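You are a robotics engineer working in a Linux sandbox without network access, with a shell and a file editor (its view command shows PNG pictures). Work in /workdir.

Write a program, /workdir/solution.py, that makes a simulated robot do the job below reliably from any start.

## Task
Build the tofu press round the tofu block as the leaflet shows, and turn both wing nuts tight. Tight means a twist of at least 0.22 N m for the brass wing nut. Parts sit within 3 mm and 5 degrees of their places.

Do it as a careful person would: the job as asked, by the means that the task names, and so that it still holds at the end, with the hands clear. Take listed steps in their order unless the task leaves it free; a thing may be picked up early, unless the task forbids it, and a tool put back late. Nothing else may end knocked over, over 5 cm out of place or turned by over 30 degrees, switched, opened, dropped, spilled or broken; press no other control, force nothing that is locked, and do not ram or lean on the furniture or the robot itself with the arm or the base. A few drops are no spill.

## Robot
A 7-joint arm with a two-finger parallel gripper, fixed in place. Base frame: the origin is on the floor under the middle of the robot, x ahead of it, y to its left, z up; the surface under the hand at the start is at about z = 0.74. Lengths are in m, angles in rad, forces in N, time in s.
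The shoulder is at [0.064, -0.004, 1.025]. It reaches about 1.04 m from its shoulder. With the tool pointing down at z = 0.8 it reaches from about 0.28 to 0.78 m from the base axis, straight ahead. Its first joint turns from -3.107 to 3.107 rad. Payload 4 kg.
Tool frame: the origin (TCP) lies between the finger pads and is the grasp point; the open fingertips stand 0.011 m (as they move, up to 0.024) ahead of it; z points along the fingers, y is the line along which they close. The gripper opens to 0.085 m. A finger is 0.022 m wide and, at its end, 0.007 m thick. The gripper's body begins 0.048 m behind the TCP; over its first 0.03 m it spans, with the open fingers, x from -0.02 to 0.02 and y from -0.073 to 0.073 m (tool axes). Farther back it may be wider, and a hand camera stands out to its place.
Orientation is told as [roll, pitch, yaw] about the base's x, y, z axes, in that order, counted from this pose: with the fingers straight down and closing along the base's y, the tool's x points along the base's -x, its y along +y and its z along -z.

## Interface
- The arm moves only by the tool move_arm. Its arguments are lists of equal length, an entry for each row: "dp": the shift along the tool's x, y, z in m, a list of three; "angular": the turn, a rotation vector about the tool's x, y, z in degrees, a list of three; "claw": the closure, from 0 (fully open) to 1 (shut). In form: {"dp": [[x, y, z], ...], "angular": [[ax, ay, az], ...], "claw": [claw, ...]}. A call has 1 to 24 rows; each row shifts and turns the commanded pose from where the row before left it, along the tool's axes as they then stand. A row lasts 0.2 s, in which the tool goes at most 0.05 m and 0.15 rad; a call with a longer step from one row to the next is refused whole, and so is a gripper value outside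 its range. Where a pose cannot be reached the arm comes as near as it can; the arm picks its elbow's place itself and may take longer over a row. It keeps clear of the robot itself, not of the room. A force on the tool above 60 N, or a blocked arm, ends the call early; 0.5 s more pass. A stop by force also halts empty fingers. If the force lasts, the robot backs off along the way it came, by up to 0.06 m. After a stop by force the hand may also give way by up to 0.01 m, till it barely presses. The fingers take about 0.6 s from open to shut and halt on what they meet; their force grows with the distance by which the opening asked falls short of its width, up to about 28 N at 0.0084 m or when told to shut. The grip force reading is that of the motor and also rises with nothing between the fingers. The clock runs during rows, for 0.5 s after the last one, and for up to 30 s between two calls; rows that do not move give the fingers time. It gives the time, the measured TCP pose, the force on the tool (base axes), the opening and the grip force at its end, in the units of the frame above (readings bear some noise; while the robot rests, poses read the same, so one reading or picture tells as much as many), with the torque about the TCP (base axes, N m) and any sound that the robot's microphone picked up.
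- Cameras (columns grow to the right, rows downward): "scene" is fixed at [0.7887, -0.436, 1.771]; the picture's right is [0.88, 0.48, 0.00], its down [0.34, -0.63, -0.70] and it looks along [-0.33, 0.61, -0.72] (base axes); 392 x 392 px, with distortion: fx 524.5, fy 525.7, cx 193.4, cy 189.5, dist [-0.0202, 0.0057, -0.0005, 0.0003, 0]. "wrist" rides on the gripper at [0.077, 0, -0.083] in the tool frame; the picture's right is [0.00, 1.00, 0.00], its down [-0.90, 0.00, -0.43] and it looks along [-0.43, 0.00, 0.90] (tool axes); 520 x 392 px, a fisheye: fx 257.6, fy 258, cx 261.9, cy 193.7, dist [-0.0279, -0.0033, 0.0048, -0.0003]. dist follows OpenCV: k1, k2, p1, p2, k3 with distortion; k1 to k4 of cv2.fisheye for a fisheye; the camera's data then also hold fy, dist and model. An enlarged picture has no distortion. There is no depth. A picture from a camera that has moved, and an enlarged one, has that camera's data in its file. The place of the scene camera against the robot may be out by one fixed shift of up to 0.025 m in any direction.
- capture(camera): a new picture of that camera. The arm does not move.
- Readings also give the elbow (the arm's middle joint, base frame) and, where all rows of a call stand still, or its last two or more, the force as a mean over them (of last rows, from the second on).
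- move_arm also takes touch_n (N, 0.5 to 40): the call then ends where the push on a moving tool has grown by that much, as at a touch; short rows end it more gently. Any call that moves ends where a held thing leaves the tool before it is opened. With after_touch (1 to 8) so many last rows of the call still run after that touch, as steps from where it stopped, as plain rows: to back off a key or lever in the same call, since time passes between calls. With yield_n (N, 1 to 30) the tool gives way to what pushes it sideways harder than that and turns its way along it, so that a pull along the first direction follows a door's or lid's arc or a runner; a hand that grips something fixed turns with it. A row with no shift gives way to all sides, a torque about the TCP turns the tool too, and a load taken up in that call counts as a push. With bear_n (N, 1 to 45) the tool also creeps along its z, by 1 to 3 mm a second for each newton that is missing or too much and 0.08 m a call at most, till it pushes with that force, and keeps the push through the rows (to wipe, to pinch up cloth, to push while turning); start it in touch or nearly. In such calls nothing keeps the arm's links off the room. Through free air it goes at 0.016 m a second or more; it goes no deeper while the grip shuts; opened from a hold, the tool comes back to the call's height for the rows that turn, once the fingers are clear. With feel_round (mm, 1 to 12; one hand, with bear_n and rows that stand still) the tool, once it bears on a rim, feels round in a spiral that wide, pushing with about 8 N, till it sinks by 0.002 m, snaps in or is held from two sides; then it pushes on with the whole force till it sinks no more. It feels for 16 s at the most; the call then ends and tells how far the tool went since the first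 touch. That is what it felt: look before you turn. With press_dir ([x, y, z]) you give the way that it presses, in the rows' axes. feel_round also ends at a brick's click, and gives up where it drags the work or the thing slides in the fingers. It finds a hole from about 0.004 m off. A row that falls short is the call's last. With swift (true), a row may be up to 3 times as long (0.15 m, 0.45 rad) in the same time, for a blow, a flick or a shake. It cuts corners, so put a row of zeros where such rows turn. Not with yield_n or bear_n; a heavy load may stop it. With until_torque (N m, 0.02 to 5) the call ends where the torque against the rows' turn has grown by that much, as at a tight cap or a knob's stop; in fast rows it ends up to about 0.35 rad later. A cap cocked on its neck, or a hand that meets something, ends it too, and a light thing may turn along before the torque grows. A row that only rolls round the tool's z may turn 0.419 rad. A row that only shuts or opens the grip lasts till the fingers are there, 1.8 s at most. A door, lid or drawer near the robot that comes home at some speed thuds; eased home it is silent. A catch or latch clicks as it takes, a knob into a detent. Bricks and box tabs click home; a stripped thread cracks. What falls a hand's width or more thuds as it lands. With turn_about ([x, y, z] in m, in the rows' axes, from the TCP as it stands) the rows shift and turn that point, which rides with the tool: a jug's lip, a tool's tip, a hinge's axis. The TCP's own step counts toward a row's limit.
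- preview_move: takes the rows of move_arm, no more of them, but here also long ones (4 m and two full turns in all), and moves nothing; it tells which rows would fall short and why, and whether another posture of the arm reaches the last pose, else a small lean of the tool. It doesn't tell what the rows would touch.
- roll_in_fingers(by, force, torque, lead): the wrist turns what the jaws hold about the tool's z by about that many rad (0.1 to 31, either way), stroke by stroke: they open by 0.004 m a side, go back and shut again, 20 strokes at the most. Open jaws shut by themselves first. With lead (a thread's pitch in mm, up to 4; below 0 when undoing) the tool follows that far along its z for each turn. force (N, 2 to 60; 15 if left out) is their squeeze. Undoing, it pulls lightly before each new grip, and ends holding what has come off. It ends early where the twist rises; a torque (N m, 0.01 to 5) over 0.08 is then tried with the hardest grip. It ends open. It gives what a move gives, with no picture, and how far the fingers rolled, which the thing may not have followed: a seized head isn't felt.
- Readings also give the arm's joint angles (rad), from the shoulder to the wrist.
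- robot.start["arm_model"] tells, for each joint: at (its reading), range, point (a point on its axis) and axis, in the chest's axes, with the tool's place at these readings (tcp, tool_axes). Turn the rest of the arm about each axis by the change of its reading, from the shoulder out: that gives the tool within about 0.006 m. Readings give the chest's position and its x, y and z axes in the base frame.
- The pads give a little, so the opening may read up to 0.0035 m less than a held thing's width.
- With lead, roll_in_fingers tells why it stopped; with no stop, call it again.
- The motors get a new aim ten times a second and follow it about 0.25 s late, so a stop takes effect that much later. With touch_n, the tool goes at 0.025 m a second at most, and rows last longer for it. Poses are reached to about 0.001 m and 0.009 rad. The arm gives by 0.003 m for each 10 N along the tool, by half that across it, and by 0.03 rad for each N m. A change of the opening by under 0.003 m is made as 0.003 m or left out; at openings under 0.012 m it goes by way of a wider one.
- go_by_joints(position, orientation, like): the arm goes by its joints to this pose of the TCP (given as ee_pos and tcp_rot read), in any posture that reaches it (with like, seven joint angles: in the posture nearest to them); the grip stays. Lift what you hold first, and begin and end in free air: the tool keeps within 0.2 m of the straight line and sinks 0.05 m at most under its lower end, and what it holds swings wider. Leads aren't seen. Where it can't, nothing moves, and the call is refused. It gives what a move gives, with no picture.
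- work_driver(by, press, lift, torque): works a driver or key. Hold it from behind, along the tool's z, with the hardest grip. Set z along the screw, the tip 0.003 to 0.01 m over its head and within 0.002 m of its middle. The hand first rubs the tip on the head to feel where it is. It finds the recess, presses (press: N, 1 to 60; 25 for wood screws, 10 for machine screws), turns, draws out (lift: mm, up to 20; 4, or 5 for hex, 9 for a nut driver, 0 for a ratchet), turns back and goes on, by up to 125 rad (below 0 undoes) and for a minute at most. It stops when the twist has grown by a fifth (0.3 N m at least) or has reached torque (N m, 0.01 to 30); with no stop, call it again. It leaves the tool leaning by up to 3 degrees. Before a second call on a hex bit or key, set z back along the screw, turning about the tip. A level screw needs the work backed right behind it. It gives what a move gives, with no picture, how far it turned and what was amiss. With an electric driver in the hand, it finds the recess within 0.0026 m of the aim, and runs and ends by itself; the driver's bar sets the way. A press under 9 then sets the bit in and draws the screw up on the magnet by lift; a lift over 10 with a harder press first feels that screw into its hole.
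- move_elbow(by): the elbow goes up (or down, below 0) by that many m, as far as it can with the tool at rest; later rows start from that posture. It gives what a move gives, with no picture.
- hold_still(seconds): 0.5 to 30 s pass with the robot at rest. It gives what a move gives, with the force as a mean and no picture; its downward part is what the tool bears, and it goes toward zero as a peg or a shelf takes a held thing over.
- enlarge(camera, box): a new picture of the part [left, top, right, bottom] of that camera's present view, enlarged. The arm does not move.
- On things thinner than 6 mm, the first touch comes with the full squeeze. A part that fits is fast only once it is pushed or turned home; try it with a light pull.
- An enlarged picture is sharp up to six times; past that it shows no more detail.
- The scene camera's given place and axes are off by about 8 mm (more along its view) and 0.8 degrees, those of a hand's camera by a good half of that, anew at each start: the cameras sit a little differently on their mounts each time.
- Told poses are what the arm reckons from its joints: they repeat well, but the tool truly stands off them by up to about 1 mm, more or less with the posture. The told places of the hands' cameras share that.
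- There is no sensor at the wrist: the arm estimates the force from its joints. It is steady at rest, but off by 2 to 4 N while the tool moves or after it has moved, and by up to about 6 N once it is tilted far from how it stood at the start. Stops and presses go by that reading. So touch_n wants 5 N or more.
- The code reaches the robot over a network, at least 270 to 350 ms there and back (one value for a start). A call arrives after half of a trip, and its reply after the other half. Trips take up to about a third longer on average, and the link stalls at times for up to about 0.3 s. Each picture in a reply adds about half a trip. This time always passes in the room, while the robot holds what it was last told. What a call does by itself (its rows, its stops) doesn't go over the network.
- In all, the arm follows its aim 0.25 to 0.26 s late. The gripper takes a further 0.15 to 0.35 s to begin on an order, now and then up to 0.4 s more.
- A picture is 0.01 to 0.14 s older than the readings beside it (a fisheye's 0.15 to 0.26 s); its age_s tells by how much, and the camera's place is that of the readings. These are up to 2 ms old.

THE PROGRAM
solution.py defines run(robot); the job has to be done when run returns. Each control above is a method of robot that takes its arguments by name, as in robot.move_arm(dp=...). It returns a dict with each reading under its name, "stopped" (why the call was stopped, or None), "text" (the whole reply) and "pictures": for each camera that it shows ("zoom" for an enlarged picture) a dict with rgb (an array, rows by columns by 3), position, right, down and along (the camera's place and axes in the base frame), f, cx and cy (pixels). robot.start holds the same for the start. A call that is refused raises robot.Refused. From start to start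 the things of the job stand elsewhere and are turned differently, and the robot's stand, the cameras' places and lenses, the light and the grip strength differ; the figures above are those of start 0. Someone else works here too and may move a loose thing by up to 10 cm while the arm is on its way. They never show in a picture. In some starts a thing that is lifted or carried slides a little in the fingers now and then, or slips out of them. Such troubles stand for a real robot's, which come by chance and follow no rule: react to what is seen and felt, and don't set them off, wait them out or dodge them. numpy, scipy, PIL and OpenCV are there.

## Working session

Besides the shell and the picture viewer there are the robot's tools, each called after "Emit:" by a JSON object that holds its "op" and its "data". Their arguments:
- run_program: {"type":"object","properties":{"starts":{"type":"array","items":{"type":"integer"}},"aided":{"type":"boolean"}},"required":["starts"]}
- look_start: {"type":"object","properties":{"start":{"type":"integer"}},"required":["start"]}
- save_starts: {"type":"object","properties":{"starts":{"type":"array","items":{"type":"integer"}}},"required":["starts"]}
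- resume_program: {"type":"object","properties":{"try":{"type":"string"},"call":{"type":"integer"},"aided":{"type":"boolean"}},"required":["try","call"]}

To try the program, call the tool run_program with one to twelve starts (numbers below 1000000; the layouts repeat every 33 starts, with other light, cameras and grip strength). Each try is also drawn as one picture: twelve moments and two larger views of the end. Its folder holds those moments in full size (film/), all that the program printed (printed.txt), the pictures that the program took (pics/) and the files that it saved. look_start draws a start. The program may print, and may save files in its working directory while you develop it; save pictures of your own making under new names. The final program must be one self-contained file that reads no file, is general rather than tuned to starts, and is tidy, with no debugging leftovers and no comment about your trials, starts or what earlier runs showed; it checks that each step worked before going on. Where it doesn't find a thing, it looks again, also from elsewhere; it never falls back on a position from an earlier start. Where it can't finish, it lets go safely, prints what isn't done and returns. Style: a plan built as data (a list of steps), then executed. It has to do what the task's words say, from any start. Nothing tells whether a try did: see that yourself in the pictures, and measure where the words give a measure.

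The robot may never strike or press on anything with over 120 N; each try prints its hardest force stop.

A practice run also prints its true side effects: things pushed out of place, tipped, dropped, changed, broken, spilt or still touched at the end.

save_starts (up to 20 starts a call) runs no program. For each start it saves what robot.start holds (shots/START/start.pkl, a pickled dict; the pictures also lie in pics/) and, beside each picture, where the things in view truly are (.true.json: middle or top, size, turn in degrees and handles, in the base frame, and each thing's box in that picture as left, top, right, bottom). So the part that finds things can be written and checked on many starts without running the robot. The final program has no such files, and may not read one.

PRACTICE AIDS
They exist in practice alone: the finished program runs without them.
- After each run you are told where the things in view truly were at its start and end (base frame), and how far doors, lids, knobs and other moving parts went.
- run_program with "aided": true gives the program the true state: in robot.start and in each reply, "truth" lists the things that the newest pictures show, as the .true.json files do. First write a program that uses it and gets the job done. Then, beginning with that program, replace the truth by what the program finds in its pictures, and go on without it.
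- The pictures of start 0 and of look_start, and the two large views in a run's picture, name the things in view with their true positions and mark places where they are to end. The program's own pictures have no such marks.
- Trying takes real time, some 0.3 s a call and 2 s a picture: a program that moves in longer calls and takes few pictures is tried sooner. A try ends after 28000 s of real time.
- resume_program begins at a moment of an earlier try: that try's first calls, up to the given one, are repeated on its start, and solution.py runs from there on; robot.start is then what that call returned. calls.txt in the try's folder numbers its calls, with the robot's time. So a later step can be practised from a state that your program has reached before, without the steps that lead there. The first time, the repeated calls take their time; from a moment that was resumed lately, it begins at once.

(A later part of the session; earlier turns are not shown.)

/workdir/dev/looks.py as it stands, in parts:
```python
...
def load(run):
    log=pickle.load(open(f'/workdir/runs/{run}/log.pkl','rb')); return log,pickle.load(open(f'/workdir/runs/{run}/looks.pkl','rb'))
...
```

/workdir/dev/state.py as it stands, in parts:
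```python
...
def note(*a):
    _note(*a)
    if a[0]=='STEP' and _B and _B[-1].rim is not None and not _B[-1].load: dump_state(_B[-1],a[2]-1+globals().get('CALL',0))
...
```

```bash
cd /workdir && sed -n 85,299p src/c_find.py
```

```text
class Overhead:
    """A view thrown onto the table top, with the materials and the edges in it marked."""
    SIZE = 440

    def __init__(self, view, table, load=None):
        self.view, self.eye = view, view.eye[:3, 3]
        axis, lens = view.eye[:3, 2], view.lens
        distance = (TABLE_Z - self.eye[2]) / axis[2]
        half = distance * min(0.6 * lens["rgb"].shape[1] / lens["f"], 1)
        spots = square(self.eye + distance * axis, half, self.SIZE)
        self.corner, self.cell = spots[0, 0, :2], 2 * half / (self.SIZE - 1)
        self.seen = view.sees(spots.reshape(-1, 3), [load] if load else []).reshape(spots.shape[:2])
        self.seen &= unit(self.eye - spots)[..., 2] > 0.55
        self.seen[[0, -1]] = self.seen[:, [0, -1]] = False
        pixels = view.pixels(spots)
        tint = tints(view.sample(view.rgb, pixels))
        tint = (tint - table_tint(tint[self.seen][::7], table).astype(np.float32)) / TINT_SPREAD
        likeness = {}
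        for name, ends in MATERIALS.items():
            shade, light = np.array(ends, np.float32) / TINT_SPREAD
            along = np.clip((tint - shade) @ (light - shade) / norm(light - shade) ** 2, 0, 1)
            likeness[name] = (2 + ((tint - shade - along[..., None] * (light - shade)) ** 2).sum(-1)) ** -3
        total = sum(likeness.values()) + 20 ** -3
        self.materials = {name: (value / total * self.seen).astype(np.float16) for name, value in likeness.items()}
        tone = view.sample(view.tone, pixels)
        dx, dy = np.gradient(tone, axis=(0, 1))
        power = (dx ** 2 + dy ** 2).sum(-1)
        crest = (power / (ndimage.maximum_filter(power, 3) + 1e-6)) ** 3 * self.seen / (power + 1.5)
        self.edges = np.dstack([(dy ** 2 - dx ** 2).sum(-1) * crest, -2 * (dx * dy).sum(-1) * crest])

    def shadow(self, points):
        """Where in the grid the rays through these points meet the table."""
        stretch = (self.eye[2] - TABLE_Z) / np.maximum(self.eye[2] - points[..., 2:], 0.02)
        return (self.eye[:2] - self.corner + (points[..., :2] - self.eye[:2]) * stretch) / self.cell

    def pick(self, image, points):
        cells = np.clip(self.shadow(points) + 0.5, 0, self.SIZE - 1).astype(int)
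        return image[cells[..., 0], cells[..., 1]]

    def evidence(self, kind, known, blur):
        """Maps of what is seen, of the kind's material and of the way that edges run.

        Known things count less; a thing that is not a part lies under them, so they hide it.
        """
        novel = np.ones(self.seen.shape, np.float32)
        for thing in known:
            for prism in thing.shape.prisms:
                corners = self.shadow(apply(thing.pose, prism.corners))[:, ::-1]
                cv2.fillConvexPoly(novel, cv2.convexHull(np.rint(corners).astype(np.int32)),
                                   0.6 if kind.grips and thing.kind is not LEAFLET_STAND else 0)
        sigma, seen = max(blur / self.cell, 0.8), self.seen & (novel > 0)
        colour = cv2.GaussianBlur(self.materials[kind.material] * novel, (0, 0), sigma)
        edges = cv2.GaussianBlur(self.edges, (0, 0), sigma) * 1.6 * sigma
        edges *= (novel / np.maximum(norm(edges), 1))[..., None]
        return np.dstack([seen, colour * seen, edges])


def table_rim(overheads):
    """The table top's outline, as the lines that bound it."""
    spots = square((0, 0), 1.1, 221)
    seen = sum(o.pick(o.seen, spots).astype(int) for o in overheads)
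    table = sum(o.pick(o.materials["table"], spots) for o in overheads)
    patches, _ = ndimage.label(ndimage.binary_opening(table > np.maximum(0.6 * seen, 1.1), iterations=2))
    sizes = np.bincount(patches[patches > 0], minlength=2)
    if sizes.max() < 300:
        raise Trouble("the table cannot be made out")
    return ConvexHull(spots[(sizes > 0.1 * sizes.max())[patches]][:, :2]).equations


class Search:
    """Guesses many poses for a thing, rests them on what is known, and improves the best of them."""

    def __init__(self, kind, overheads, things, random, habit):
        self.kind, self.overheads, self.random, self.habit = kind, overheads, random, habit
        self.known = [t for t in things if t.pose is not None and not t.held]
        self.relief = Relief(self.known if kind.grips else [], 0)
        self.relief.heights = ndimage.minimum_filter(self.relief.heights, 3)
        if any(t.kind is kind.stand and t.pose is None for t in things):
            self.relief.heights = np.maximum(self.relief.heights, TABLE_Z + kind.stand.shape.prisms[0].corners[-1, 2])
        shape = kind.shape
        core = random.uniform(shape.low, shape.high, (3000, 3))
        self.core = core[shape.distance(core) < -MM][:40]
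        self.marks = random.choice(len(shape.points), 150, replace=False, p=shape.lengths / shape.lengths.sum())
        self.grain = np.clip(norm(shape.size) / 30, 3 * MM, 7 * MM)

    def focus(self, blur):
        self.maps = [o.evidence(self.kind, self.known, blur) for o in self.overheads]

    def rested(self, poses):
        points = spread(poses, self.kind.shape.points[self.marks])
        poses[:, 2, 3] += (self.relief.under(points) - points[..., 2]).max(1)
        return poses

    def scores(self, poses, count=150):
        shape, marks = self.kind.shape, self.marks[:count]
        points, core = spread(poses, shape.points[marks]), spread(poses, self.core[:count // 3])
        tangents = spread(poses, shape.tangents[marks]) - poses[:, None, :3, 3]
        sums = np.zeros((4, len(poses)))
        for overhead, maps in zip(self.overheads, self.maps):
            colour = overhead.pick(maps, core)
            rows = colour[..., 0].any(1)
            eyes = np.einsum("ni,nij->nj", overhead.eye - poses[rows, :3, 3], poses[rows, :3, :3])
            a, b = (eyes @ n[marks].T - (n * shape.points)[marks].sum(1) for n in (shape.first, shape.second))
            edge, away = overhead.pick(maps, points[rows]), points[rows] - overhead.eye
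            x, y = np.moveaxis(tangents[rows, :, :2] - away[..., :2] * tangents[rows, :, 2:] / away[..., 2:], -1, 0)
            outline, crease = edge[..., 0] * (a * b < 0), edge[..., 0] * ((a > 0) & (b > 0) & ~shape.smooth[marks])
            agreement = (edge[..., 2] * (x * x - y * y) + edge[..., 3] * 2 * x * y) / (x * x + y * y + 0.05)
            sums[:2] += colour[..., 1].mean(1), colour[..., 0].mean(1)
            sums[2:, rows] += ((outline + CREASE * crease) * agreement).mean(1), outline.mean(1)
        usual = poses[:, 2, :3] @ self.kind.rests[0][2, :3] > 0.98
        return 0.6 * sums[0] / (sums[1] + 0.3) + sums[2] / (sums[3] + 0.15) + self.habit * usual

    def guesses(self, spots, count, tumbled):
        """Poses that cover places where the thing's material is seen from several sides."""
        rise = self.random.uniform(0, min(self.kind.shape.size[2], 0.04), len(spots))
        seeds = np.c_[spots[:, :2], self.relief.under(spots) + rise]
        seen, colour = sum(o.pick(maps, seeds)[:, :2] for o, maps in zip(self.overheads, self.maps)).T
        chance = (colour / (seen + 0.5)).astype(float) ** 4 * (seeds[:, 2] < TABLE_Z + 0.17) + 1e-12
        seeds = seeds[self.random.choice(len(seeds), count, p=chance / chance.sum())]
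        poses = np.array(self.kind.rests)[self.random.integers(len(self.kind.rests), size=count)]
        if tumbled:
            poses[:, :3, :3] = Rotation.from_quat(self.random.normal(size=(count, 4))).as_matrix()
        poses = self.turned(poses, self.random.uniform(-np.pi, np.pi, (count, 1)) * [0, 0, 1])
        anchors = self.core[self.random.integers(len(self.core), size=count)]
        poses[:, :3, 3] = seeds - np.einsum("nij,nj->ni", poses[:, :3, :3], anchors)
        return self.rested(poses)

    def turned(self, poses, turns):
        """The poses, each turned about the thing's middle."""
        moved = poses.copy()
        moved[:, :3, :3] = Rotation.from_rotvec(turns).as_matrix() @ poses[:, :3, :3]
        moved[:, :3, 3] += (poses - moved)[:, :3, :3] @ self.kind.shape.middle
        return moved

    def fittest(self, poses, scores, count, crowding):
        """The best poses, though not too many that are alike."""
        order = np.argsort(-scores)[:5 * count]
        x, z = poses[order, :3, 0], poses[order, :3, 2]
        traits = np.c_[spread(poses[order], self.kind.shape.middle[None])[:, 0] / (3 * self.grain),
                       1.5 * z, 2 * (x[:, :, None] * x[:, None]).reshape(-1, 9)]
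        rivals = np.tril(cdist(traits, traits) < 1, -1).sum(1)
        return poses[order[np.argsort(crowding * np.sqrt(rivals) - scores[order])[:count]]]

    def best(self, spots, tumbled):
        """A few different poses that fit well."""
        self.focus(self.grain)
        poses = self.guesses(spots, 12000 if tumbled else 5000, tumbled)
        scores = np.concatenate([self.scores(part, 60) for part in np.array_split(poses, 6)])
        for keep, stride in ((250, 1.5), (80, 0.8), (30, 0.4), (15, 0.2)):
            poses = self.fittest(poses, scores, keep, 0.06)
            self.focus(min(stride, 1) * self.grain)
            scores, broods = self.scores(poses), 600 // keep
            for _ in range(8 if tumbled else 4):
                steps = self.random.normal(size=(keep * broods, 5)) * self.random.random((keep * broods, 5))
                steps *= 2 * stride * self.grain
                turns = steps[:, 2:] * [2 * tumbled, 2 * tumbled, 1] * 3 / norm(self.kind.shape.size)
                young = self.turned(np.repeat(poses, broods, axis=0), turns)
                young[:, :2, 3] += steps[:, :2]
                fitness = self.scores(self.rested(young)).reshape(keep, broods)
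                better = fitness.max(1) > scores
                poses[better] = young.reshape(keep, broods, 4, 4)[better, fitness.argmax(1)[better]]
                scores = np.maximum(scores, fitness.max(1))
        return self.fittest(poses, scores, 4, 1)


def locate(thing, overheads, things, spots, random, tumbled=False, hints=()):
    """Gives a thing the pose that fits the views best; tells the share of its outline found there."""
    thing.pose = None
    search, views = Search(thing.kind, overheads, things, random, 0.02 if tumbled else 0.1), [o.view for o in overheads]
    guesses = [(T, bool(thing.kind.grips)) for T in hints] + [(T, False) for T in search.best(spots, False)]
    if tumbled and thing.kind.grips:
        guesses += [(T, True) for T in search.best(spots, True)]
    results = []
    for thing.pose, free in guesses:
        play = sigmas(3, 3, 3, 5, 5, 5) if free else in_plane(thing.pose[2, :3], 3, 0.5, 3, 0.3)
        share = fit(views, {thing: play}, things, reaches=(4, 3, 2, 1.2, 0.8))[thing][0]
        results.append((share + search.scores(thing.pose[None])[0] - 0.04 * free, thing.pose))
        note("    cand", thing.name, free, results[-1][0], share, tw(thing.pose))
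    merit, thing.pose = max(results, key=lambda result: result[0])
    if thing.kind.reversible and thing.pose[2, 2] < 0:
        nudge(thing, np.r_[0, 0, 0, np.pi, 0, 0])
    return merit


def calibrate(views, thing, things):
    """Finds the camera's error from views of one thing from several sides."""
    camera, guess, sightings = views[0].camera, thing.pose, []
    for view in views:
        thing.pose = guess
        if view.sees(apply(guess, thing.shape.points)).mean() < 0.8:
            continue
        sweep([view], thing, things, [sigmas(14, 0, 0, 0, 0, 0), sigmas(0, 14, 0, 0, 0, 0), sigmas(0, 0, 0, 0, 0, 3)])
        share = fit([view], {thing: sigmas(5, 5, 5, 0.5, 0.5, 2)}, things, reaches=(5, 4, 3, 2, 1.2, 0.8))[thing][0]
        note("  sighting", share, tw(inv(guess) @ thing.pose))
        if share > 0.4:
            sightings.append((view.tool @ camera.mount, inv(view.eye) @ thing.pose))
    if len(sightings) < 4:
        raise Trouble(f"the {thing.name} cannot be made out")

    def poses(x):
        return pose(x[:3], x[3:6]), on_table(*guess[:2, 3] + x[6:8], heading(guess) + x[8])

    def misses(x):
        error, place = poses(x)
        corners = thing.shape.corners[::2]
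        gaps = [apply(eye @ error @ seen, corners) - apply(place, corners) for eye, seen in sightings]
        return np.r_[np.ravel(gaps) / MM, x[:6] / CAMERA_PLAY]

    camera.error, thing.pose = poses(least_squares(misses, np.zeros(9), loss="soft_l1", x_scale=MM).x)
    note("  coarse", tw(camera.error))
    for reaches in ((3, 2, 1.5, 1), (2, 1.2, 0.8, 0.6, 0.5)):
        share = fit(views, {thing: sigmas(2, 2, 0.1, 0.03, 0.03, 1)}, things, CAMERA_PLAY, reaches)[thing][0]
    note("  fine", tw(camera.error), share)
    if share < FOUND:
        raise Trouble("the hand camera's error cannot be measured")
```

```bash
cd /workdir && awk '/STEP fitting the first long/{exit} 1' runs/039_start18/note.txt | grep -vE "posture|sighting" | grep -E "board|STEP|TROUBLE|review|survey|rack|lid" | grep -v "drain" | cut -c1-150 | head -70; ls runs/039_start18/ov | head -3; cat dev/snap.py
```

```text
STEP finding all parts 1
    cand lid False 1.23 0.45 [709.77, 330.02, 740.03, -0.04, 0.09, -88.03]
    cand lid False 1.25 0.49 [710.59, 304.42, 740.07, 0.02, -0.1, -87.78]
    cand lid False 1.19 0.45 [650.72, 334.69, 740.31, 0.04, 0.04, -88.32]
    cand lid False 1.15 0.41 [694.94, 325.79, 740.0, 0.08, 0.01, 94.75]
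  found lid 1.25 [710.59, 304.42, 740.07, 0.02, -0.1, -87.78]
    cand long board False 1.82 0.79 [636.85, 310.76, 746.22, 0.59, -0.32, -87.09]
    cand long board False 1.37 0.47 [635.61, 335.2, 746.59, -0.43, -0.42, 92.77]
    cand long board False 1.83 0.79 [636.85, 310.76, 746.22, 0.59, -0.33, -87.09]
    cand long board False 1.82 0.79 [636.85, 310.76, 746.22, 0.59, -0.32, -87.09]
  found long board 1.83 [636.85, 310.76, 746.22, 0.59, -0.33, -87.09]
    cand long board False 1.22 0.43 [536.3, 323.78, 745.85, -0.28, 0.47, -87.59]
    cand long board False 1.28 0.49 [585.69, 316.16, 746.35, 0.34, -0.24, -87.28]
    cand long board False 1.24 0.51 [536.89, 323.82, 813.76, 129.47, -124.57, -0.74]
    cand long board False 1.26 0.52 [585.27, 325.34, 814.25, -129.41, 124.64, -0.53]
  found long board 1.28 [585.69, 316.16, 746.35, 0.34, -0.24, -87.28]
    cand short board False 1.79 0.81 [536.53, 306.32, 745.61, 0.18, -0.26, -87.28]
    cand short board False 1.45 0.63 [536.31, 306.34, 805.69, -130.24, 124.0, -0.37]
    cand short board False 1.79 0.81 [536.53, 306.32, 745.61, 0.18, -0.26, -87.28]
    cand short board False 1.45 0.63 [536.31, 306.35, 805.68, -130.24, 124.01, -0.37]
  found short board 1.79 [536.53, 306.32, 745.61, 0.18, -0.26, -87.28]
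    cand short board False 1.02 0.43 [686.45, 359.05, 748.25, -0.05, 0.02, 92.49]
    cand short board False 1.1 0.5 [687.68, 343.15, 748.13, -0.21, 0.08, -89.57]
    cand short board False 0.79 0.21 [529.95, -294.74, 745.81, -0.16, -0.04, 120.02]
    cand short board False 1.21 0.64 [687.28, 330.38, 808.69, -123.72, -130.67, -0.11]
  found short board 1.21 [687.28, 330.38, 808.69, -123.72, -130.67, -0.11]
    cand rack False 1.64 0.8 [611.06, 309.61, 739.37, 0.12, -0.15, 92.61]
    cand rack False 1.34 0.64 [640.83, 310.59, 740.1, -0.11, 0.05, 92.59]
    cand rack False 1.07 0.34 [587.08, 306.06, 740.18, -0.23, -0.04, 87.76]
    cand rack False 1.64 0.8 [611.06, 309.61, 739.36, 0.12, -0.15, 92.61]
  found rack 1.64 [611.06, 309.61, 739.37, 0.12, -0.15, 92.61]
  survey #1 [-1.04, 1.15, 11.67, -0.24, -0.33, 0.47]
  confirm short board 0.92 [-0.38, -0.18, 0.14, -0.01, 0.01, 0.26]
  review #8
STEP fitting the tofu 107
TROUBLE the tofu slipped out of the fingers 127
  review #11
STEP fitting the tofu 150
  confirm short board 0.94 [-0.12, 0.08, 0.12, -0.01, 0.01, 0.03]
  review #19
001_0.jpg
001_1.jpg
001_2.jpg

import os as _os
_os.makedirs('ov',exist_ok=True); _N=[0]
def overlay(view,things,show,k=1.5):
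    im=cv2.resize(view.lens['rgb'][:,:,::-1],None,fx=k,fy=k,interpolation=cv2.INTER_CUBIC)
    for t in show:
        if t.pose is None: continue
        e=Edges(view,t,things,0.001)
        if not e.count: continue
        miss,c=e.peaks(0.0006); noise=np.hypot(0.3,0.12e-3*e.scale)
        for p,m,cc,n,o in zip(e.at,miss,c,noise,e.outline):
            q=(p+0.5)*k-0.5
            cv2.circle(im,(int(q[0]*16),int(q[1]*16)),20 if o else 12,(0,255,0) if cc>2 and abs(m)<3*n else (0,0,255),-1,cv2.LINE_AA,4)
    return im
def snap(views,things,show):
    _N[0]+=1
    for i,v in enumerate(views): cv2.imwrite(f'ov/{_N[0]:03d}_{i}.jpg',overlay(v,things,show))
    return '#%d'%_N[0]
```

```bash
cd /workdir && python3 - <<'E'
import glob,re,collections
M=collections.defaultdict(list)
for f in sorted(glob.glob('runs/03[5-9]_*/note.txt')):
    for l in open(f):
        if l.startswith('  survey'): print(f[5:16],l.strip()[10:]); break
        m=re.match(r'  found (.*) ([\d.]+) \[',l)
        if m: M[m[1]].append(float(m[2]))
for k,v in M.items(): print(k,sorted(v))
E
ls dev/*.py | tr '\n' ' '; cat dev/replay.py; sed -n 1,40p src/c_find.py
```

```text
035_start10 [2.1, 1.57, 2.19, 0.06, 0.1, -0.31]
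035_start8/ [1.96, 1.18, -8.05, 0.18, 0.0, -0.15]
035_start9/ [0.4, -1.52, -11.56, 0.6, -0.85, 0.28]
036_start11 [2.51, 0.45, -2.49, 0.16, -0.31, 0.03]
036_start12 [1.98, -4.09, -4.56, -0.05, -0.28, -0.21]
036_start13 [3.12, -3.98, -6.55, -0.16, 0.16, -0.12]
036_start14 [2.79, 2.65, -3.84, -0.25, 0.25, 0.02]
036_start15 [1.54, 1.38, 0.41, 0.17, 0.05, -0.38]
036_start5/ [0.86, -2.22, 7.71, 0.24, -0.04, 0.54]
038_start16 [2.9, 6.46, 7.61, 0.19, -0.38, 0.36]
038_start17 [2.02, -4.61, -2.45, -0.46, -0.03, -0.02]
038_start18 [-1.12, 1.24, 11.63, -0.23, -0.33, 0.48]
038_start19 [-0.47, 1.09, 11.19, 0.21, -0.16, 0.42]
038_start20 [5.55, 4.39, 5.96, 0.27, 0.08, 0.1]
038_start21 [-1.63, 3.13, -3.47, 0.25, -0.19, 0.14]
039_start18 [-1.04, 1.15, 11.67, -0.24, -0.33, 0.47]
039_start22 [6.36, 1.54, 10.23, 0.38, -0.01, -0.18]
039_start23 [0.89, 3.49, 1.07, 0.32, 0.18, 0.2]
039_start24 [2.15, 5.85, 1.8, -0.21, -0.22, 0.09]
039_start25 [1.67, 6.71, -1.34, -0.61, -0.3, -0.22]
039_start26 [2.08, -2.03, -0.32, -0.04, -0.03, 0.31]
039_start27 [-2.22, -1.98, -4.73, -0.21, -0.01, -0.27]
039_start28 [-4.01, -9.07, 5.87, 0.15, 0.24, 0.1]
leaflet [1.11, 1.23, 1.27, 1.3, 1.31, 1.31, 1.32, 1.32, 1.34, 1.35, 1.45, 1.5, 1.52, 1.53, 1.56, 1.62, 1.63, 1.66, 1.66, 1.68, 1.71, 1.73, 1.75, 1.76]
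tofu [1.74, 1.85, 1.87, 1.89, 1.9, 1.91, 1.92, 1.92, 1.93, 1.93, 1.93, 1.94, 1.95, 1.96, 1.97, 1.98, 1.98, 1.98, 2.0, 2.0, 2.01, 2.02, 2.03]
drain board [1.51, 1.54, 1.63, 1.7, 1.72, 1.81, 1.82, 1.83, 1.86, 1.86, 1.87, 1.9, 1.93, 1.94, 1.94, 1.95, 1.95, 1.97, 1.99, 2.02, 2.02, 2.05, 2.07]
cross bar [1.72, 1.82, 1.84, 1.84, 1.84, 1.87, 1.89, 1.89, 1.91, 1.92, 1.92, 1.92, 1.94, 1.94, 1.95, 1.95, 1.96, 1.96, 1.98, 1.98, 1.99, 2.0, 2.01]
lid [1.25, 1.25, 1.61, 1.67, 1.71, 1.74, 1.75, 1.79, 1.8, 1.82, 1.82, 1.83, 1.83, 1.84, 1.84, 1.85, 1.85, 1.86, 1.87, 1.87, 1.87, 1.88, 1.89]
long board [1.28, 1.54, 1.58, 1.59, 1.62, 1.63, 1.65, 1.66, 1.66, 1.68, 1.69, 1.71, 1.72, 1.72, 1.72, 1.73, 1.73, 1.74, 1.74, 1.74, 1.75, 1.75, 1.76, 1.77, 1.77, 1.77, 1.77, 1.78, 1.78, 1.78, 1.8, 1.81, 1.81, 1.83, 1.83, 1.83, 1.84, 1.85, 1.85, 1.86, 1.87, 1.88, 1.88, 1.89, 1.89, 1.96]
short board [1.21, 1.52, 1.53, 1.55, 1.56, 1.56, 1.57, 1.57, 1.58, 1.6, 1.61, 1.64, 1.66, 1.67, 1.68, 1.68, 1.68, 1.7, 1.7, 1.71, 1.71, 1.71, 1.71, 1.72, 1.72, 1.73, 1.73, 1.73, 1.73, 1.74, 1.74, 1.74, 1.75, 1.75, 1.76, 1.77, 1.78, 1.78, 1.78, 1.79, 1.79, 1.8, 1.8, 1.81, 1.82, 1.83]
wing nut [1.1, 1.24, 1.25, 1.28, 1.38, 1.4, 1.42, 1.43, 1.43, 1.43, 1.46, 1.46, 1.47, 1.47, 1.48, 1.48, 1.51, 1.52, 1.53, 1.53, 1.54, 1.54, 1.54, 1.54, 1.56, 1.56, 1.57, 1.58, 1.58, 1.58, 1.6, 1.6, 1.62, 1.62, 1.62, 1.64, 1.64, 1.64, 1.66, 1.69, 1.69, 1.71, 1.71, 1.72, 1.73, 1.75]
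rack [1.43, 1.44, 1.5, 1.51, 1.52, 1.52, 1.52, 1.54, 1.54, 1.55, 1.56, 1.56, 1.56, 1.58, 1.61, 1.61, 1.64, 1.64, 1.64, 1.65, 1.69, 1.7, 1.71]
dish [1.44, 1.45, 1.47, 1.48, 1.49, 1.5, 1.5, 1.51, 1.51, 1.51, 1.53, 1.53, 1.53, 1.53, 1.54, 1.55, 1.58, 1.59, 1.59, 1.61, 1.61, 1.63, 1.63]
dev/aid.py dev/base.py dev/calls.py dev/data.py dev/dbg.py dev/ed.py dev/harness.py dev/held.py dev/looks.py dev/m2.py dev/meas.py dev/mos.py dev/r1.py dev/r2.py dev/replay.py dev/sheet.py dev/snap.py dev/state.py dev/t1.py dev/t10.py dev/t11.py dev/t12.py dev/t13.py dev/t14.py dev/t15.py dev/t2.py dev/t20.py dev/t21.py dev/t22.py dev/t23.py dev/t24.py dev/t25.py dev/t26.py dev/t27.py dev/t28.py dev/t29.py dev/t3.py dev/t30.py dev/t31.py dev/t32.py dev/t33.py dev/t34.py dev/t35.py dev/t36.py dev/t4.py dev/t5.py dev/t6.py dev/t7.py dev/t8.py dev/t9.py dev/tab.py dev/x1.py dev/x2.py dev/x3.py dev/x4.py dev/x5.py dev/x6.py dev/x7.py dev/x8.py """usage: replay.py runfolder : runs solution.py on the logged replies, in /tmp/rp_<folder>"""
import sys,pickle,os,types,shutil
run=os.path.abspath(sys.argv[1]); log=pickle.load(open(run+'/log.pkl','rb'))
OUT='/tmp/rp_'+os.path.basename(run)
shutil.rmtree(OUT,ignore_errors=True); os.makedirs(OUT); os.chdir(OUT)
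class End(BaseException): pass
class R:
    class Refused(Exception): pass
    start=log[0][2]; i=0
    def __getattr__(s,n):
        def g(**k):
            R.i+=1
            if R.i>=len(log): raise End('log over')
            if log[R.i][0]!=n: raise End(f'call {R.i}: {n} but log has {log[R.i][0]}')
            if isinstance(log[R.i][2],str): raise R.Refused(log[R.i][2])
            return log[R.i][2]
        return g
m=types.ModuleType('sol'); sys.modules['sol']=m
exec(compile(open('/workdir/solution.py').read(),'/workdir/solution.py','exec'),m.__dict__)
m._pk=types.SimpleNamespace(dump=lambda *a:None,load=pickle.load)
try: m.run(R())
except End as e: print('END',e)


# ---------------------------------------------------------------- finding things

# Brightness, redness and yellowness against the table's, in shade and in light.
MATERIALS = {
    "table": ((-0.35, 0.02, 0.03), (0.2, -0.02, -0.03)),
    "steel": ((-0.5, -0.08, -0.08), (0.1, -0.1, -0.12)),
    "white": ((0.3, -0.13, -0.13), (0.85, -0.17, -0.16)),
    "blue": ((-0.6, -0.25, -0.3), (0.1, -0.45, -0.5)),
    "brass": ((-0.3, 0.07, 0.35), (-0.5, 0.16, 0.95)),
    "pale wood": ((-0.4, 0.05, 0.19), (0.7, -0.08, 0.02)),
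    "red wood": ((-0.35, 0.25, 0.16), (0.0, 0.22, 0.12)),
    "dark wood": ((-0.3, 0.13, 0.04), (-1.6, 0.1, 0.07)),
}
CAMERA_PLAY = sigmas(4, 4, 8, 0.5, 0.5, 0.5)
FOUND = 0.6
TINT_SPREAD = np.array([0.2, 0.035, 0.05], np.float32)


def tints(rgb):
    light = np.log(rgb + 12)
    return np.stack([light.mean(-1), light[..., 0] - light[..., 1], light[..., 1] - light[..., 2]], -1)


def square(middle, half, count):
    """A grid of points on the table."""
    steps = np.linspace(-half, half, count)
    x, y = np.meshgrid(middle[0] + steps, middle[1] + steps, indexing="ij")
    return np.stack([x, y, np.full_like(x, TABLE_Z)], -1)


def table_tint(samples, guess):
    """The middle of the samples that have about the guessed hue."""
    for _ in range(3):
        alike = norm((samples - guess)[:, 1:]) < 0.045
        guess = np.median(samples[alike], axis=0) if alike.any() else guess
    return guess
```

```bash
cd /workdir && cat src/b_vision.py | sed -n 1,230p
```

```text
# ---------------------------------------------------------------- pictures and edge fitting

BLOOM, CREASE = 0.5, 0.5
WIDE_REACH = (3, 2, 1.2, 0.8, 0.6, 0.5)


class Camera:
    """The hand camera: its lens, where it is said to sit, and the error found in that."""

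    def __init__(self, picture, tool):
        self.lens = picture
        self.mount = inv(tool) @ told_pose(picture)
        self.error = np.eye(4)

    def at(self, tool):
        return tool @ self.mount @ self.error


def told_pose(picture):
    T = np.eye(4)
    axes = np.array([picture["right"], picture["down"], picture["along"]], float).T
    T[:3, :3] = Rotation.from_matrix(axes).as_matrix()
    T[:3, 3] = picture["position"]
    return T


def to_pixels(lens, points):
    """Pixels of points given in the camera's frame. The fisheye's centre counts from a pixel's corner."""
    x, y, z = np.moveaxis(points, -1, 0)
    centre = np.array([lens["cx"], lens["cy"]])
    if lens.get("model") == "fisheye":
        centre = centre - 0.5
        radius = np.hypot(x, y) + 1e-12
        angle = np.minimum(np.arctan2(radius, z), 1.5)
        scale = angle * np.polyval(np.r_[lens["dist"][::-1], 1], angle ** 2) / radius
    else:
        scale = 1 / np.maximum(z, 1e-4)
    return centre + np.stack([lens["f"] * x * scale, lens.get("fy", lens["f"]) * y * scale], -1)


def in_picture(lens, pixels, margin):
    height, width = lens["rgb"].shape[:2]
    inside = ((pixels >= margin) & (pixels <= np.array([width, height]) - 1 - margin)).all(-1)
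    if lens.get("model") == "fisheye":
        inside &= norm(pixels - [lens["cx"], lens["cy"]]) < 0.5 * width - margin
    return inside


class View:
    """One picture of the hand camera, with the pose and the opening of the hand."""

    def __init__(self, picture, camera, opening):
        self.lens, self.camera = picture, camera
        self.tool = told_pose(picture) @ inv(camera.mount)
        self.hand = hand(opening).fingers
        self.rgb = cv2.GaussianBlur(picture["rgb"].astype(np.float32), (0, 0), 0.6)
        self.tone = 40 * np.log(self.rgb + 40)

    @property
    def eye(self):
        return self.camera.at(self.tool)

    def world(self, thing):
        return self.tool @ thing.pose if thing.held else thing.pose

    def pixels(self, points):
        return to_pixels(self.lens, apply(inv(self.eye), points))

    def sample(self, image, pixels):
        flat = pixels.reshape(len(pixels), -1, 2).astype(np.float32)
        values = cv2.remap(image, flat[..., 0], flat[..., 1], cv2.INTER_LINEAR, borderMode=cv2.BORDER_REPLICATE)
        return values.reshape(pixels.shape[:-1] + image.shape[2:])

    def sees(self, points, things=(), margin=4):
        """Which points are in the picture and hidden neither by the hand nor by the things."""
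        eye = self.eye[:3, 3]
        seen = in_picture(self.lens, self.pixels(points), margin)
        solids = [(self.tool, prism, 1.5 * MM) for prism in self.hand]
        solids += [(self.world(t), t.shape, 0.0) for t in things if t.pose is not None]
        for T, solid, grown in solids:
            back = inv(T)
            seen[seen] = ~solid.hides(apply(back, eye), apply(back, points[seen]), grown)
        return seen


class Edges:
    """The visible edge points of a thing in a view, and the contrast across each of them."""
    STEP = 0.5

    def __init__(self, view, thing, things, reach):
        shape, T, eye = thing.shape, view.world(thing), view.eye
        sight = unit(apply(inv(T), eye[:3, 3]) - shape.points)
        a, b = (shape.first * sight).sum(1), (shape.second * sight).sum(1)
        outline = a * b < 0
        corner = unit(shape.first + shape.second)
        grazing = unit(np.cross(shape.tangents, sight))
        grazing *= np.sign((grazing * corner).sum(1))[:, None]
        bevel = np.where(shape.smooth, 0, shape.bevel)[:, None]
        local = shape.points + bevel * (np.where(outline[:, None], grazing, corner) - np.sqrt(2) * corner)
        keep = np.where(shape.smooth, outline, np.maximum(a, b) > 0.02)
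        keep &= abs((shape.tangents * sight).sum(1)) < 0.97
        keep[keep] = view.sees(apply(T, shape.points[keep] + 0.15 * MM * corner[keep]), things)
        self.view, self.thing, self.count = view, thing, int(keep.sum())
        if not self.count:
            return
        local, self.outline, self.lengths = local[keep], outline[keep], shape.lengths[keep]
        points = apply(T, local)
        self.at = view.pixels(points)
        slope = np.stack([(view.pixels(points + 1e-5 * axis) - self.at) / 1e-5 for axis in np.eye(3)], -1)
        along = unit(np.einsum("nij,nj->ni", slope, shape.tangents[keep] @ T[:3, :3].T))
        self.across = np.c_[-along[:, 1], along[:, 0]]
        push = np.einsum("ni,nij->nj", self.across, slope)
        self.scale = norm(push)
        own, seen = push @ T[:3, :3], push @ eye[:3, :3]
        self.by_thing = np.c_[own, np.cross(local - shape.middle, own)]
        self.by_bloom = np.sign((own * grazing[keep]).sum(1)) * self.outline
        self.by_camera = -np.c_[seen, np.cross(apply(inv(eye), points), seen)]
        span = int(np.clip(reach * np.median(self.scale), 3, 70) / self.STEP)
        self.offsets = np.arange(-span, span + 1) * self.STEP
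        steps = np.arange(-span - 2, span + 3) * self.STEP
        width = np.clip(self.lengths * self.scale / 2, 1, 5)[:, None, None, None]
        grid = (self.at[:, None, None] + steps[None, :, None, None] * self.across[:, None, None]
                + np.linspace(-1, 1, 5)[None, None, :, None] * width * along[:, None, None])
        profile = view.sample(view.tone, grid).mean(2)
        self.contrast = norm(profile[:, 4:] - profile[:, :-4])

    def peaks(self, reach):
        """For each point the offset in pixels of the likeliest edge nearby, and its contrast."""
        c = self.contrast
        near = np.exp(-0.5 * (self.offsets[1:-1] / np.maximum(reach * self.scale, 1.5)[:, None] / 0.6) ** 2)
        crest = (c[:, 1:-1] >= c[:, :-2]) & (c[:, 1:-1] > c[:, 2:])
        rows, best = np.arange(len(c)), np.argmax(crest * np.sqrt(c[:, 1:-1]) * near, axis=1) + 1
        left, top, right = c[rows, best - 1], c[rows, best], c[rows, best + 1]
        fine = np.clip(0.5 * (left - right) / np.minimum(left - 2 * top + right, -1e-6), -0.5, 0.5)
        return self.offsets[best] + fine * self.STEP, top * crest[rows, best - 1]

    def support(self, moves):
        """How much contrast lies under the edges after each of these small moves of the thing."""
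        strength = self.contrast / (self.contrast + 6)
        strength = (strength - strength.mean(1, keepdims=True)) * self.lengths[:, None]
        index = np.rint((moves @ self.by_thing.T - self.offsets[0]) / self.STEP).astype(int)
        return strength[np.arange(self.count), np.clip(index, 0, len(self.offsets) - 1)].sum(1)


def nudge(thing, move):
    """Moves a thing by a small twist about its middle, in its own axes."""
    middle = pose(thing.shape.middle)
    thing.pose = thing.pose @ middle @ pose(move[:3], move[3:]) @ inv(middle)


def visible_edges(views, thing, things, reach):
    edges = [Edges(view, thing, things, reach) for view in views]
    return [e for e in edges if e.count]


def sweep(views, thing, things, directions):
    """Tries a grid of moves along the given twists (each at full range) and takes the best."""
    directions = np.array(directions, float)
    reach = norm(directions[:, :3]).max() + norm(directions[:, 3:]).max() * norm(thing.shape.size) / 3
    edges = visible_edges(views, thing, things, 1.3 * reach)
    if not edges:
        return
    steps = np.linspace(-1, 1, 17)
    moves = np.array(list(itertools.product(steps, repeat=len(directions)))) @ directions
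    for e in edges:
        blur = reach / 16 * np.median(e.scale) / e.STEP
        e.contrast = ndimage.maximum_filter1d(e.contrast, 2 * int(blur / 2) + 1, axis=1)
    nudge(thing, moves[np.argmax(sum(e.support(moves) for e in edges))])


def fit(views, free, things, camera_sigma=None, reaches=WIDE_REACH[1:]):
    """Refines poses so that the things' edges lie on those in the pictures.

    `free` maps each thing to how far it may be off, as six sigmas in its own axes. With
    `camera_sigma` the camera's error is refined too. Returns, for each thing, the share of its
    visible outline that was found and the length of that outline.
    """
    own = [np.r_[sigma, BLOOM] for sigma in free.values()]
    sigmas = np.concatenate(own + ([camera_sigma] if camera_sigma is not None else []))
    moved = np.zeros(len(sigmas))
    for reach in np.array(reaches) * MM:
        rows, misses, weights, noises, found = [], [], [], [], {}
        for k, thing in enumerate(free):
            hit = total = 0.0
            for e in visible_edges(views, thing, things, 1.5 * reach):
                miss, contrast = e.peaks(reach)
                noise = np.hypot(0.3, 0.12 * MM * e.scale)
                row = np.zeros((e.count, len(sigmas)))
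                row[:, 7 * k:7 * k + 7] = np.c_[e.by_thing, e.by_bloom]
                if camera_sigma is not None:
                    row[:, -6:] = e.by_camera
                miss = miss - e.by_bloom * moved[7 * k + 6]
                trust = contrast ** 2 / (contrast ** 2 + 16) * np.where(e.outline, 1, CREASE)
                rows.append(row)
                misses.append(miss)
                weights.append(trust * e.lengths / (15 * MM) / noise ** 2)
                noises.append(np.maximum(1.5 * noise, 0.3 * reach * e.scale))
                hit += e.lengths[e.outline & (contrast > 2) & (abs(miss) < 3 * noise)].sum()
                total += e.lengths[e.outline].sum()
            found[thing] = (hit / max(total, 1e-9), total)
        if not rows:
            break
        rows, misses, weights, noises = map(np.concatenate, (rows, misses, weights, noises))
        step = np.zeros(len(sigmas))
        for _ in range(8):
            w = weights / (1 + ((misses - rows @ step) / noises) ** 2) ** 2
            step = np.linalg.solve(rows.T @ (rows * w[:, None]) + np.diag(sigmas ** -2.0),
                                   rows.T @ (w * misses) - moved / sigmas ** 2)
        moved += step
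        for k, thing in enumerate(free):
            nudge(thing, step[7 * k:7 * k + 6])
        if camera_sigma is not None:
            views[0].camera.error = views[0].camera.error @ pose(step[-6:-3], step[-3:])
    fit.bloom = moved[6::7]
    return found


def sigmas(x, y, z, roll, pitch, yaw):
    """Six uncertainties, given in mm and degrees."""
    return np.r_[np.array([x, y, z]) * MM, np.array([roll, pitch, yaw]) * DEG]


def in_plane(normal, sliding, leaving, spinning, tipping):
    """Uncertainties (mm, degrees) of a thing that can slide and spin on a plane with this normal."""
    along = abs(normal) > 0.7
    return sigmas(*np.where(along, leaving, sliding), *np.where(along, spinning, tipping))
```

```bash
cd /workdir && python3 - <<'E'
import glob,re,collections,numpy as np
M=collections.defaultdict(list)
for f in sorted(glob.glob('runs/03[5-9]_*/note.txt')):
    for l in open(f):
        m=re.match(r'  confirm (.*) ([\d.]+) \[',l)
        if m: M[m[1]+('*' if '039_start18' in f else '')].append(float(m[2]))
        m=re.match(r'  measure #\d+ (.*?) ([\d.]+) \[',l)
        if m: M['m '+m[1]+('*' if '039_start18' in f else '')].append(float(m[2]))
for k,v in sorted(M.items()): print(k,len(v),np.histogram(v,[0,.4,.6,.65,.7,.75,.8,.85,.9,2])[0])
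E
grep -vE "cand|sighting|found" runs/039_start22/note.txt | head -30 | cut -c1-170; cd dev; python3 - <<'E'
import pickle,numpy as np
log=pickle.load(open('/workdir/runs/039_start22/log.pkl','rb'))
for i,(n,k,r) in enumerate(log[:75]):
    if not isinstance(r,str) and 'ee_pos' in r and (n!='move_arm' or len(k['dp'])>1): print(i,n[:6],len(k.get('dp',[])),np.round(r['ee_pos'],2),np.round(np.degrees(r['tcp_rot'])),np.round(r['joint angles'],2),(r.get('stopped') or '')[:40])
E
```

```text
cross bar 24 [ 0  0  0  0  1  1  6  3 13]
cross bar* 23 [ 0  0  0  0 11  8  0  0  4]
dish 50 [ 0 27 13 10  0  0  0  0  0]
dish* 6 [0 5 1 0 0 0 0 0 0]
drain board 7 [0 0 0 0 0 0 3 1 3]
leaflet 11 [0 0 0 0 1 0 8 2 0]
leaflet* 4 [0 0 0 2 2 0 0 0 0]
lid 14 [1 0 0 0 2 1 3 3 4]
lid* 2 [1 0 0 0 0 0 0 1 0]
long board 45 [ 3  0  0  0  0  0  4 17 21]
long board* 64 [ 0  0  0  2  3  2  4 11 42]
m cross bar 83 [ 0  0  0  0  0  0  1  1 81]
m drain board 96 [ 0  0  3  0  0  3  7 22 61]
m drain board* 3 [0 0 0 0 0 0 1 1 1]
m lid 78 [ 1  0  0  0  0  0  0  7 70]
m long board 168 [  1   0   0   0   0   3   0   3 161]
m long board* 77 [15  0  1  3  0  0  0  0 58]
m short board 131 [  0   1   0   0   0   0   0   0 130]
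m short board* 3 [0 1 0 0 0 0 0 0 2]
m tofu 89 [ 0  0  0  1  5  3  1  2 77]
m tofu* 5 [0 0 0 0 0 0 0 0 5]
m wing nut 450 [  2   2   2   1   4  12  47  91 289]
press bed 258 [  0   3   9  12  18  63 112  39   2]
press bed* 44 [ 0  0  0  4 30  9  1  0  0]
rack 78 [ 2  1 12 33 20  7  3  0  0]
rack* 38 [ 0  2 17 18  1  0  0  0  0]
short board 85 [ 1  1  0  0  0  1  9 13 60]
short board* 41 [ 0  2  0  1  0  0 17  5 16]
tofu 13 [0 0 0 0 0 0 4 1 8]
tofu* 1 [0 0 0 0 0 0 1 0 0]
wing nut 202 [ 0  0  0  2 22 38 50 65 25]
wing nut* 26 [ 0  0  0  0  2 12 11  1  0]
STEP finding all parts 1
TROUBLE the arm was stopped: stopped in row 1: the arm was blocked (arm near the robot's body); the commanded pose is now the measured one 4
STEP finding all parts 4
TROUBLE the arm was stopped: stopped in row 4: the arm was blocked (arm near the robot's body); the commanded pose is now the measured one 6
STEP finding all parts 6
TROUBLE the arm was stopped: stopped in row 2: the arm was blocked (arm near the robot's body); the commanded pose is now the measured one 8
STEP finding all parts 8
TROUBLE the arm was stopped: stopped in row 3: the arm was blocked (arm near the robot's body); the commanded pose is now the measured one 10
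STEP finding all parts 10
  posture [1.73, 0.2, -0.04, 1.34, -0.04, 1.61, 1.39] [2.35, 0.42, 0.0, 1.02, 0.35, 1.77, -1.73]
TROUBLE the arm was stopped: stopped in row 9: the arm was blocked (arm near the robot's body); the commanded pose is now the measured one 19
STEP finding all parts 19
  posture [1.59, 0.48, -0.6, 1.01, -0.09, 1.73, 1.55] [1.9, 0.42, 0.0, 1.02, -0.35, 1.77, 1.73]
  posture [1.22, 0.46, -0.5, 1.01, -0.13, 1.73, 1.58] [1.48, 0.42, 0.0, 1.02, -0.35, 1.77, 1.73]
  posture [0.45, 0.42, 0.41, 1.04, -0.51, 1.82, 1.86] [0.23, 0.42, 0.0, 1.02, -0.35, 1.77, 1.73]
  posture [1.07, 0.48, 0.68, 1.55, -0.61, 1.38, -2.37] [0.63, 0.43, 0.0, 1.53, -0.33, 1.26, -2.62]
  posture [1.06, 0.92, -0.35, 0.78, 0.45, 1.74, -0.79] [1.18, 0.89, 0.0, 0.8, 0.2, 1.7, -0.67]
  posture [0.47, 0.84, -0.83, 1.21, 0.36, 1.42, 1.93] [0.85, 0.7, 0.0, 1.22, -0.19, 1.39, 2.34]
  coarse [6.07, 2.27, 9.93, 0.47, 0.04, -0.23]
  fine [6.13, 1.65, 10.65, 0.4, 0.03, -0.2] 0.85
  survey #1 [6.36, 1.54, 10.23, 0.38, -0.01, -0.18]
STEP fitting the drain board 74
 move drain board True 0.49 9.0 [585.35, 185.08, 739.73, -0.06, -0.14, -29.3] [330.66, 431.27, 758.23, 0.1, -0.09, 135.01] [12.69, -0.0, 24.81, 178.46, -0.0, 23.49]
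  posture [1.0, 0.79, 1.03, 1.5, -0.58, 1.0, -0.44] [0.44, 0.61, 0.0, 1.48, 0.27, 0.91, -1.1]
  measure #2 drain board 0.96 [0.05, 0.18, -0.04, -0.02, -0.03, 0.16]
  grip drain board 51.6 None [0.38, 2.07, 0.3]
  measure #3 drain board 0.92 [-0.21, 0.13, 0.21, 0.02, -0.01, -0.02]
  posture [0.4, 0.76, -0.92, 1.5, 0.46, 1.09, 1.0] [0.92, 0.57, 0.0, 1.51, -0.22, 1.04, 1.55]
  measure #4 drain board 0.95 [-0.02, 0.08, 0.01, -0.01, -0.03, -0.02]
  bed #5 [0.0, -0.16, -0.11, 0.02, 0.09, -0.02] 0.98 [0.0, -0.03, 0.01, -0.01, 0.02, -0.07] 0.95
0 start 0 [-0.    0.38  1.13] [0. 0. 0.] [ 1.74  0.16  0.    1.4  -0.    1.58  1.41] 
2 move_a 15 [-0.01  0.38  1.13] [ 0. -0. -3.] [1.75 0.16 0.   1.4  0.   1.58 1.35] 
3 move_a 15 [-0.01  0.38  1.13] [ 0. -0. -3.] [1.75 0.16 0.   1.4  0.   1.58 1.35] stopped in row 1: the arm was blocked (a
5 move_a 10 [-0.03  0.38  1.14] [-1.  2.  1.] [ 1.74  0.2  -0.03  1.35 -0.03  1.6   1.39] stopped in row 4: the arm was blocked (a
7 move_a 15 [-0.03  0.38  1.14] [-1.  2.  1.] [ 1.74  0.19 -0.03  1.35 -0.03  1.6   1.39] stopped in row 2: the arm was blocked (a
9 move_a 9 [-0.03  0.38  1.14] [-1.  2.  1.] [ 1.73  0.2  -0.04  1.34 -0.04  1.61  1.39] stopped in row 3: the arm was blocked (a
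11 move_a 15 [-0.03  0.38  1.14] [-1.  2.  1.] [ 1.73  0.2  -0.04  1.34 -0.04  1.61  1.39] 
12 move_a 15 [-0.03  0.38  1.14] [-1.  2.  1.] [ 1.73  0.2  -0.04  1.34 -0.04  1.61  1.39] 
13 move_a 3 [-0.03  0.38  1.14] [-1.  2.  1.] [ 1.73  0.2  -0.04  1.34 -0.04  1.61  1.39] 
15 move_a 24 [-0.03  0.38  1.14] [-1.  2.  1.] [ 1.73  0.2  -0.04  1.34 -0.04  1.61  1.39] 
16 move_a 24 [-0.03  0.38  1.14] [-1.  2.  1.] [ 1.73  0.2  -0.04  1.34 -0.04  1.61  1.39] 
18 move_a 15 [-0.02  0.4   1.14] [  2.  -3. -39.] [ 1.64  0.26 -0.25  1.26  0.12  1.66  0.59] stopped in row 9: the arm was blocked (a
20 move_a 23 [-0.19  0.4   1.16] [ 0. 20. 32.] [ 1.59  0.48 -0.6   1.01 -0.09  1.73  1.55] 
21 move_a 3 [-0.19  0.4   1.16] [ 0. 20. 32.] [ 1.59  0.48 -0.6   1.01 -0.09  1.73  1.55] 
23 move_a 3 [-0.19  0.4   1.16] [ 0. 20. 32.] [ 1.59  0.48 -0.6   1.01 -0.09  1.73  1.55] 
24 move_a 3 [-0.19  0.4   1.16] [ 0. 20. 32.] [ 1.59  0.48 -0.6   1.01 -0.09  1.73  1.55] 
26 move_a 10 [-0.    0.47  1.16] [ 0. 20.  8.] [ 1.22  0.46 -0.5   1.01 -0.13  1.73  1.58] 
27 move_a 3 [-0.    0.47  1.16] [ 0. 20.  8.] [ 1.22  0.46 -0.5   1.01 -0.13  1.73  1.58] 
28 go_by_ 0 [-0.    0.47  1.16] [-0. 20.  8.] [ 1.47  0.42 -0.02  1.02 -0.34  1.77  1.73] 
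29 move_a 3 [-0.    0.47  1.16] [-0. 20.  8.] [ 1.47  0.42 -0.02  1.02 -0.34  1.77  1.73] 
31 move_a 10 [0.19 0.45 1.16] [ -0.  20. -16.] [ 1.13  0.42  0.12  1.02 -0.4   1.79  1.78] 
32 move_a 3 [0.19 0.45 1.16] [ -0.  20. -16.] [ 1.13  0.42  0.12  1.02 -0.4   1.79  1.78] 
34 move_a 10 [0.36 0.36 1.16] [  0.  20. -40.] [ 0.79  0.42  0.27  1.03 -0.45  1.8   1.82] 
35 move_a 3 [0.36 0.36 1.16] [  0.  20. -40.] [ 0.79  0.42  0.27  1.03 -0.45  1.8   1.82] 
37 move_a 10 [0.48 0.2  1.16] [  0.  20. -64.] [ 0.45  0.42  0.41  1.04 -0.51  1.82  1.86] 
38 move_a 3 [0.48 0.2  1.16] [  0.  20. -64.] [ 0.45  0.42  0.41  1.04 -0.5   1.82  1.86] 
39 go_by_ 0 [0.48 0.2  1.16] [  0.  20. -64.] [ 0.21  0.42 -0.03  1.03 -0.33  1.76  1.73] 
40 move_a 3 [0.48 0.2  1.16] [  0.  20. -64.] [ 0.21  0.42 -0.03  1.03 -0.34  1.76  1.73] 
42 move_a 10 [0.53 0.01 1.16] [  0.  20. -88.] [-0.15  0.42  0.09  1.02 -0.39  1.78  1.77] 
43 move_a 3 [0.53 0.01 1.16] [  0.  20. -88.] [-0.14  0.42  0.09  1.02 -0.39  1.78  1.77] 
46 move_a 20 [0.48 0.2  1.07] [-15. -14. 164.] [ 0.46  0.41  0.36  1.33 -0.47  1.56 -0.39] 
47 move_a 20 [0.36 0.34 0.99] [18. -4. 59.] [ 1.07  0.48  0.68  1.55 -0.61  1.38 -2.37] 
48 move_a 3 [0.36 0.34 0.99] [18. -4. 59.] [ 1.07  0.48  0.68  1.55 -0.61  1.38 -2.37] 
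49 go_by_ 0 [0.36 0.34 0.99] [18. -4. 59.] [ 0.65  0.43  0.03  1.53 -0.34  1.26 -2.61] 
50 move_a 3 [0.36 0.34 0.99] [18. -4. 59.] [ 0.65  0.43  0.03  1.53 -0.34  1.26 -2.61] 
53 move_a 19 [0.35 0.42 0.97] [ 10.  -3. 142.] [ 0.82  0.69 -0.24  1.13  0.09  1.5  -1.68] 
54 move_a 18 [0.33 0.5  0.96] [  18.   -4. -151.] [ 1.06  0.92 -0.35  0.78  0.45  1.74 -0.79] 
55 move_a 3 [0.33 0.5  0.96] [  18.   -4. -151.] [ 1.06  0.92 -0.35  0.78  0.45  1.74 -0.79] 
56 go_by_ 0 [0.33 0.5  0.96] [  18.   -4. -151.] [ 1.18  0.89 -0.    0.79  0.21  1.7  -0.66] 
57 move_a 3 [0.33 0.5  0.96] [  18.   -4. -151.] [ 1.18  0.89 -0.    0.79  0.21  1.7  -0.67] 
60 move_a 11 [0.42 0.33 1.06] [ -18.   -4. -179.] [ 0.52  0.34 -0.06  1.45 -0.29  1.26 -0.48] 
61 move_a 3 [0.42 0.33 1.06] [ -18.   -4. -179.] [ 0.52  0.34 -0.06  1.45 -0.29  1.26 -0.48] 
64 move_a 19 [0.27 0.46 0.96] [ 18.  -4. -91.] [ 1.17  0.56 -0.27  1.47  0.5   1.2  -0.05] 
65 move_a 3 [0.27 0.46 0.96] [ 18.  -4. -91.] [ 1.17  0.56 -0.27  1.47  0.5   1.2  -0.05] 
68 move_a 22 [0.36 0.43 0.94] [ 0. 14. -0.] [ 0.47  0.84 -0.83  1.21  0.36  1.42  1.93] 
69 move_a 3 [0.36 0.43 0.94] [ 0. 14. -0.] [ 0.47  0.84 -0.83  1.21  0.36  1.42  1.93] 
70 go_by_ 0 [0.36 0.43 0.94] [-0. 14.  0.] [ 0.83  0.7  -0.04  1.22 -0.16  1.39  2.32] 
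71 move_a 3 [0.36 0.43 0.94] [-0. 14.  0.] [ 0.83  0.7  -0.04  1.22 -0.16  1.39  2.32] 
```

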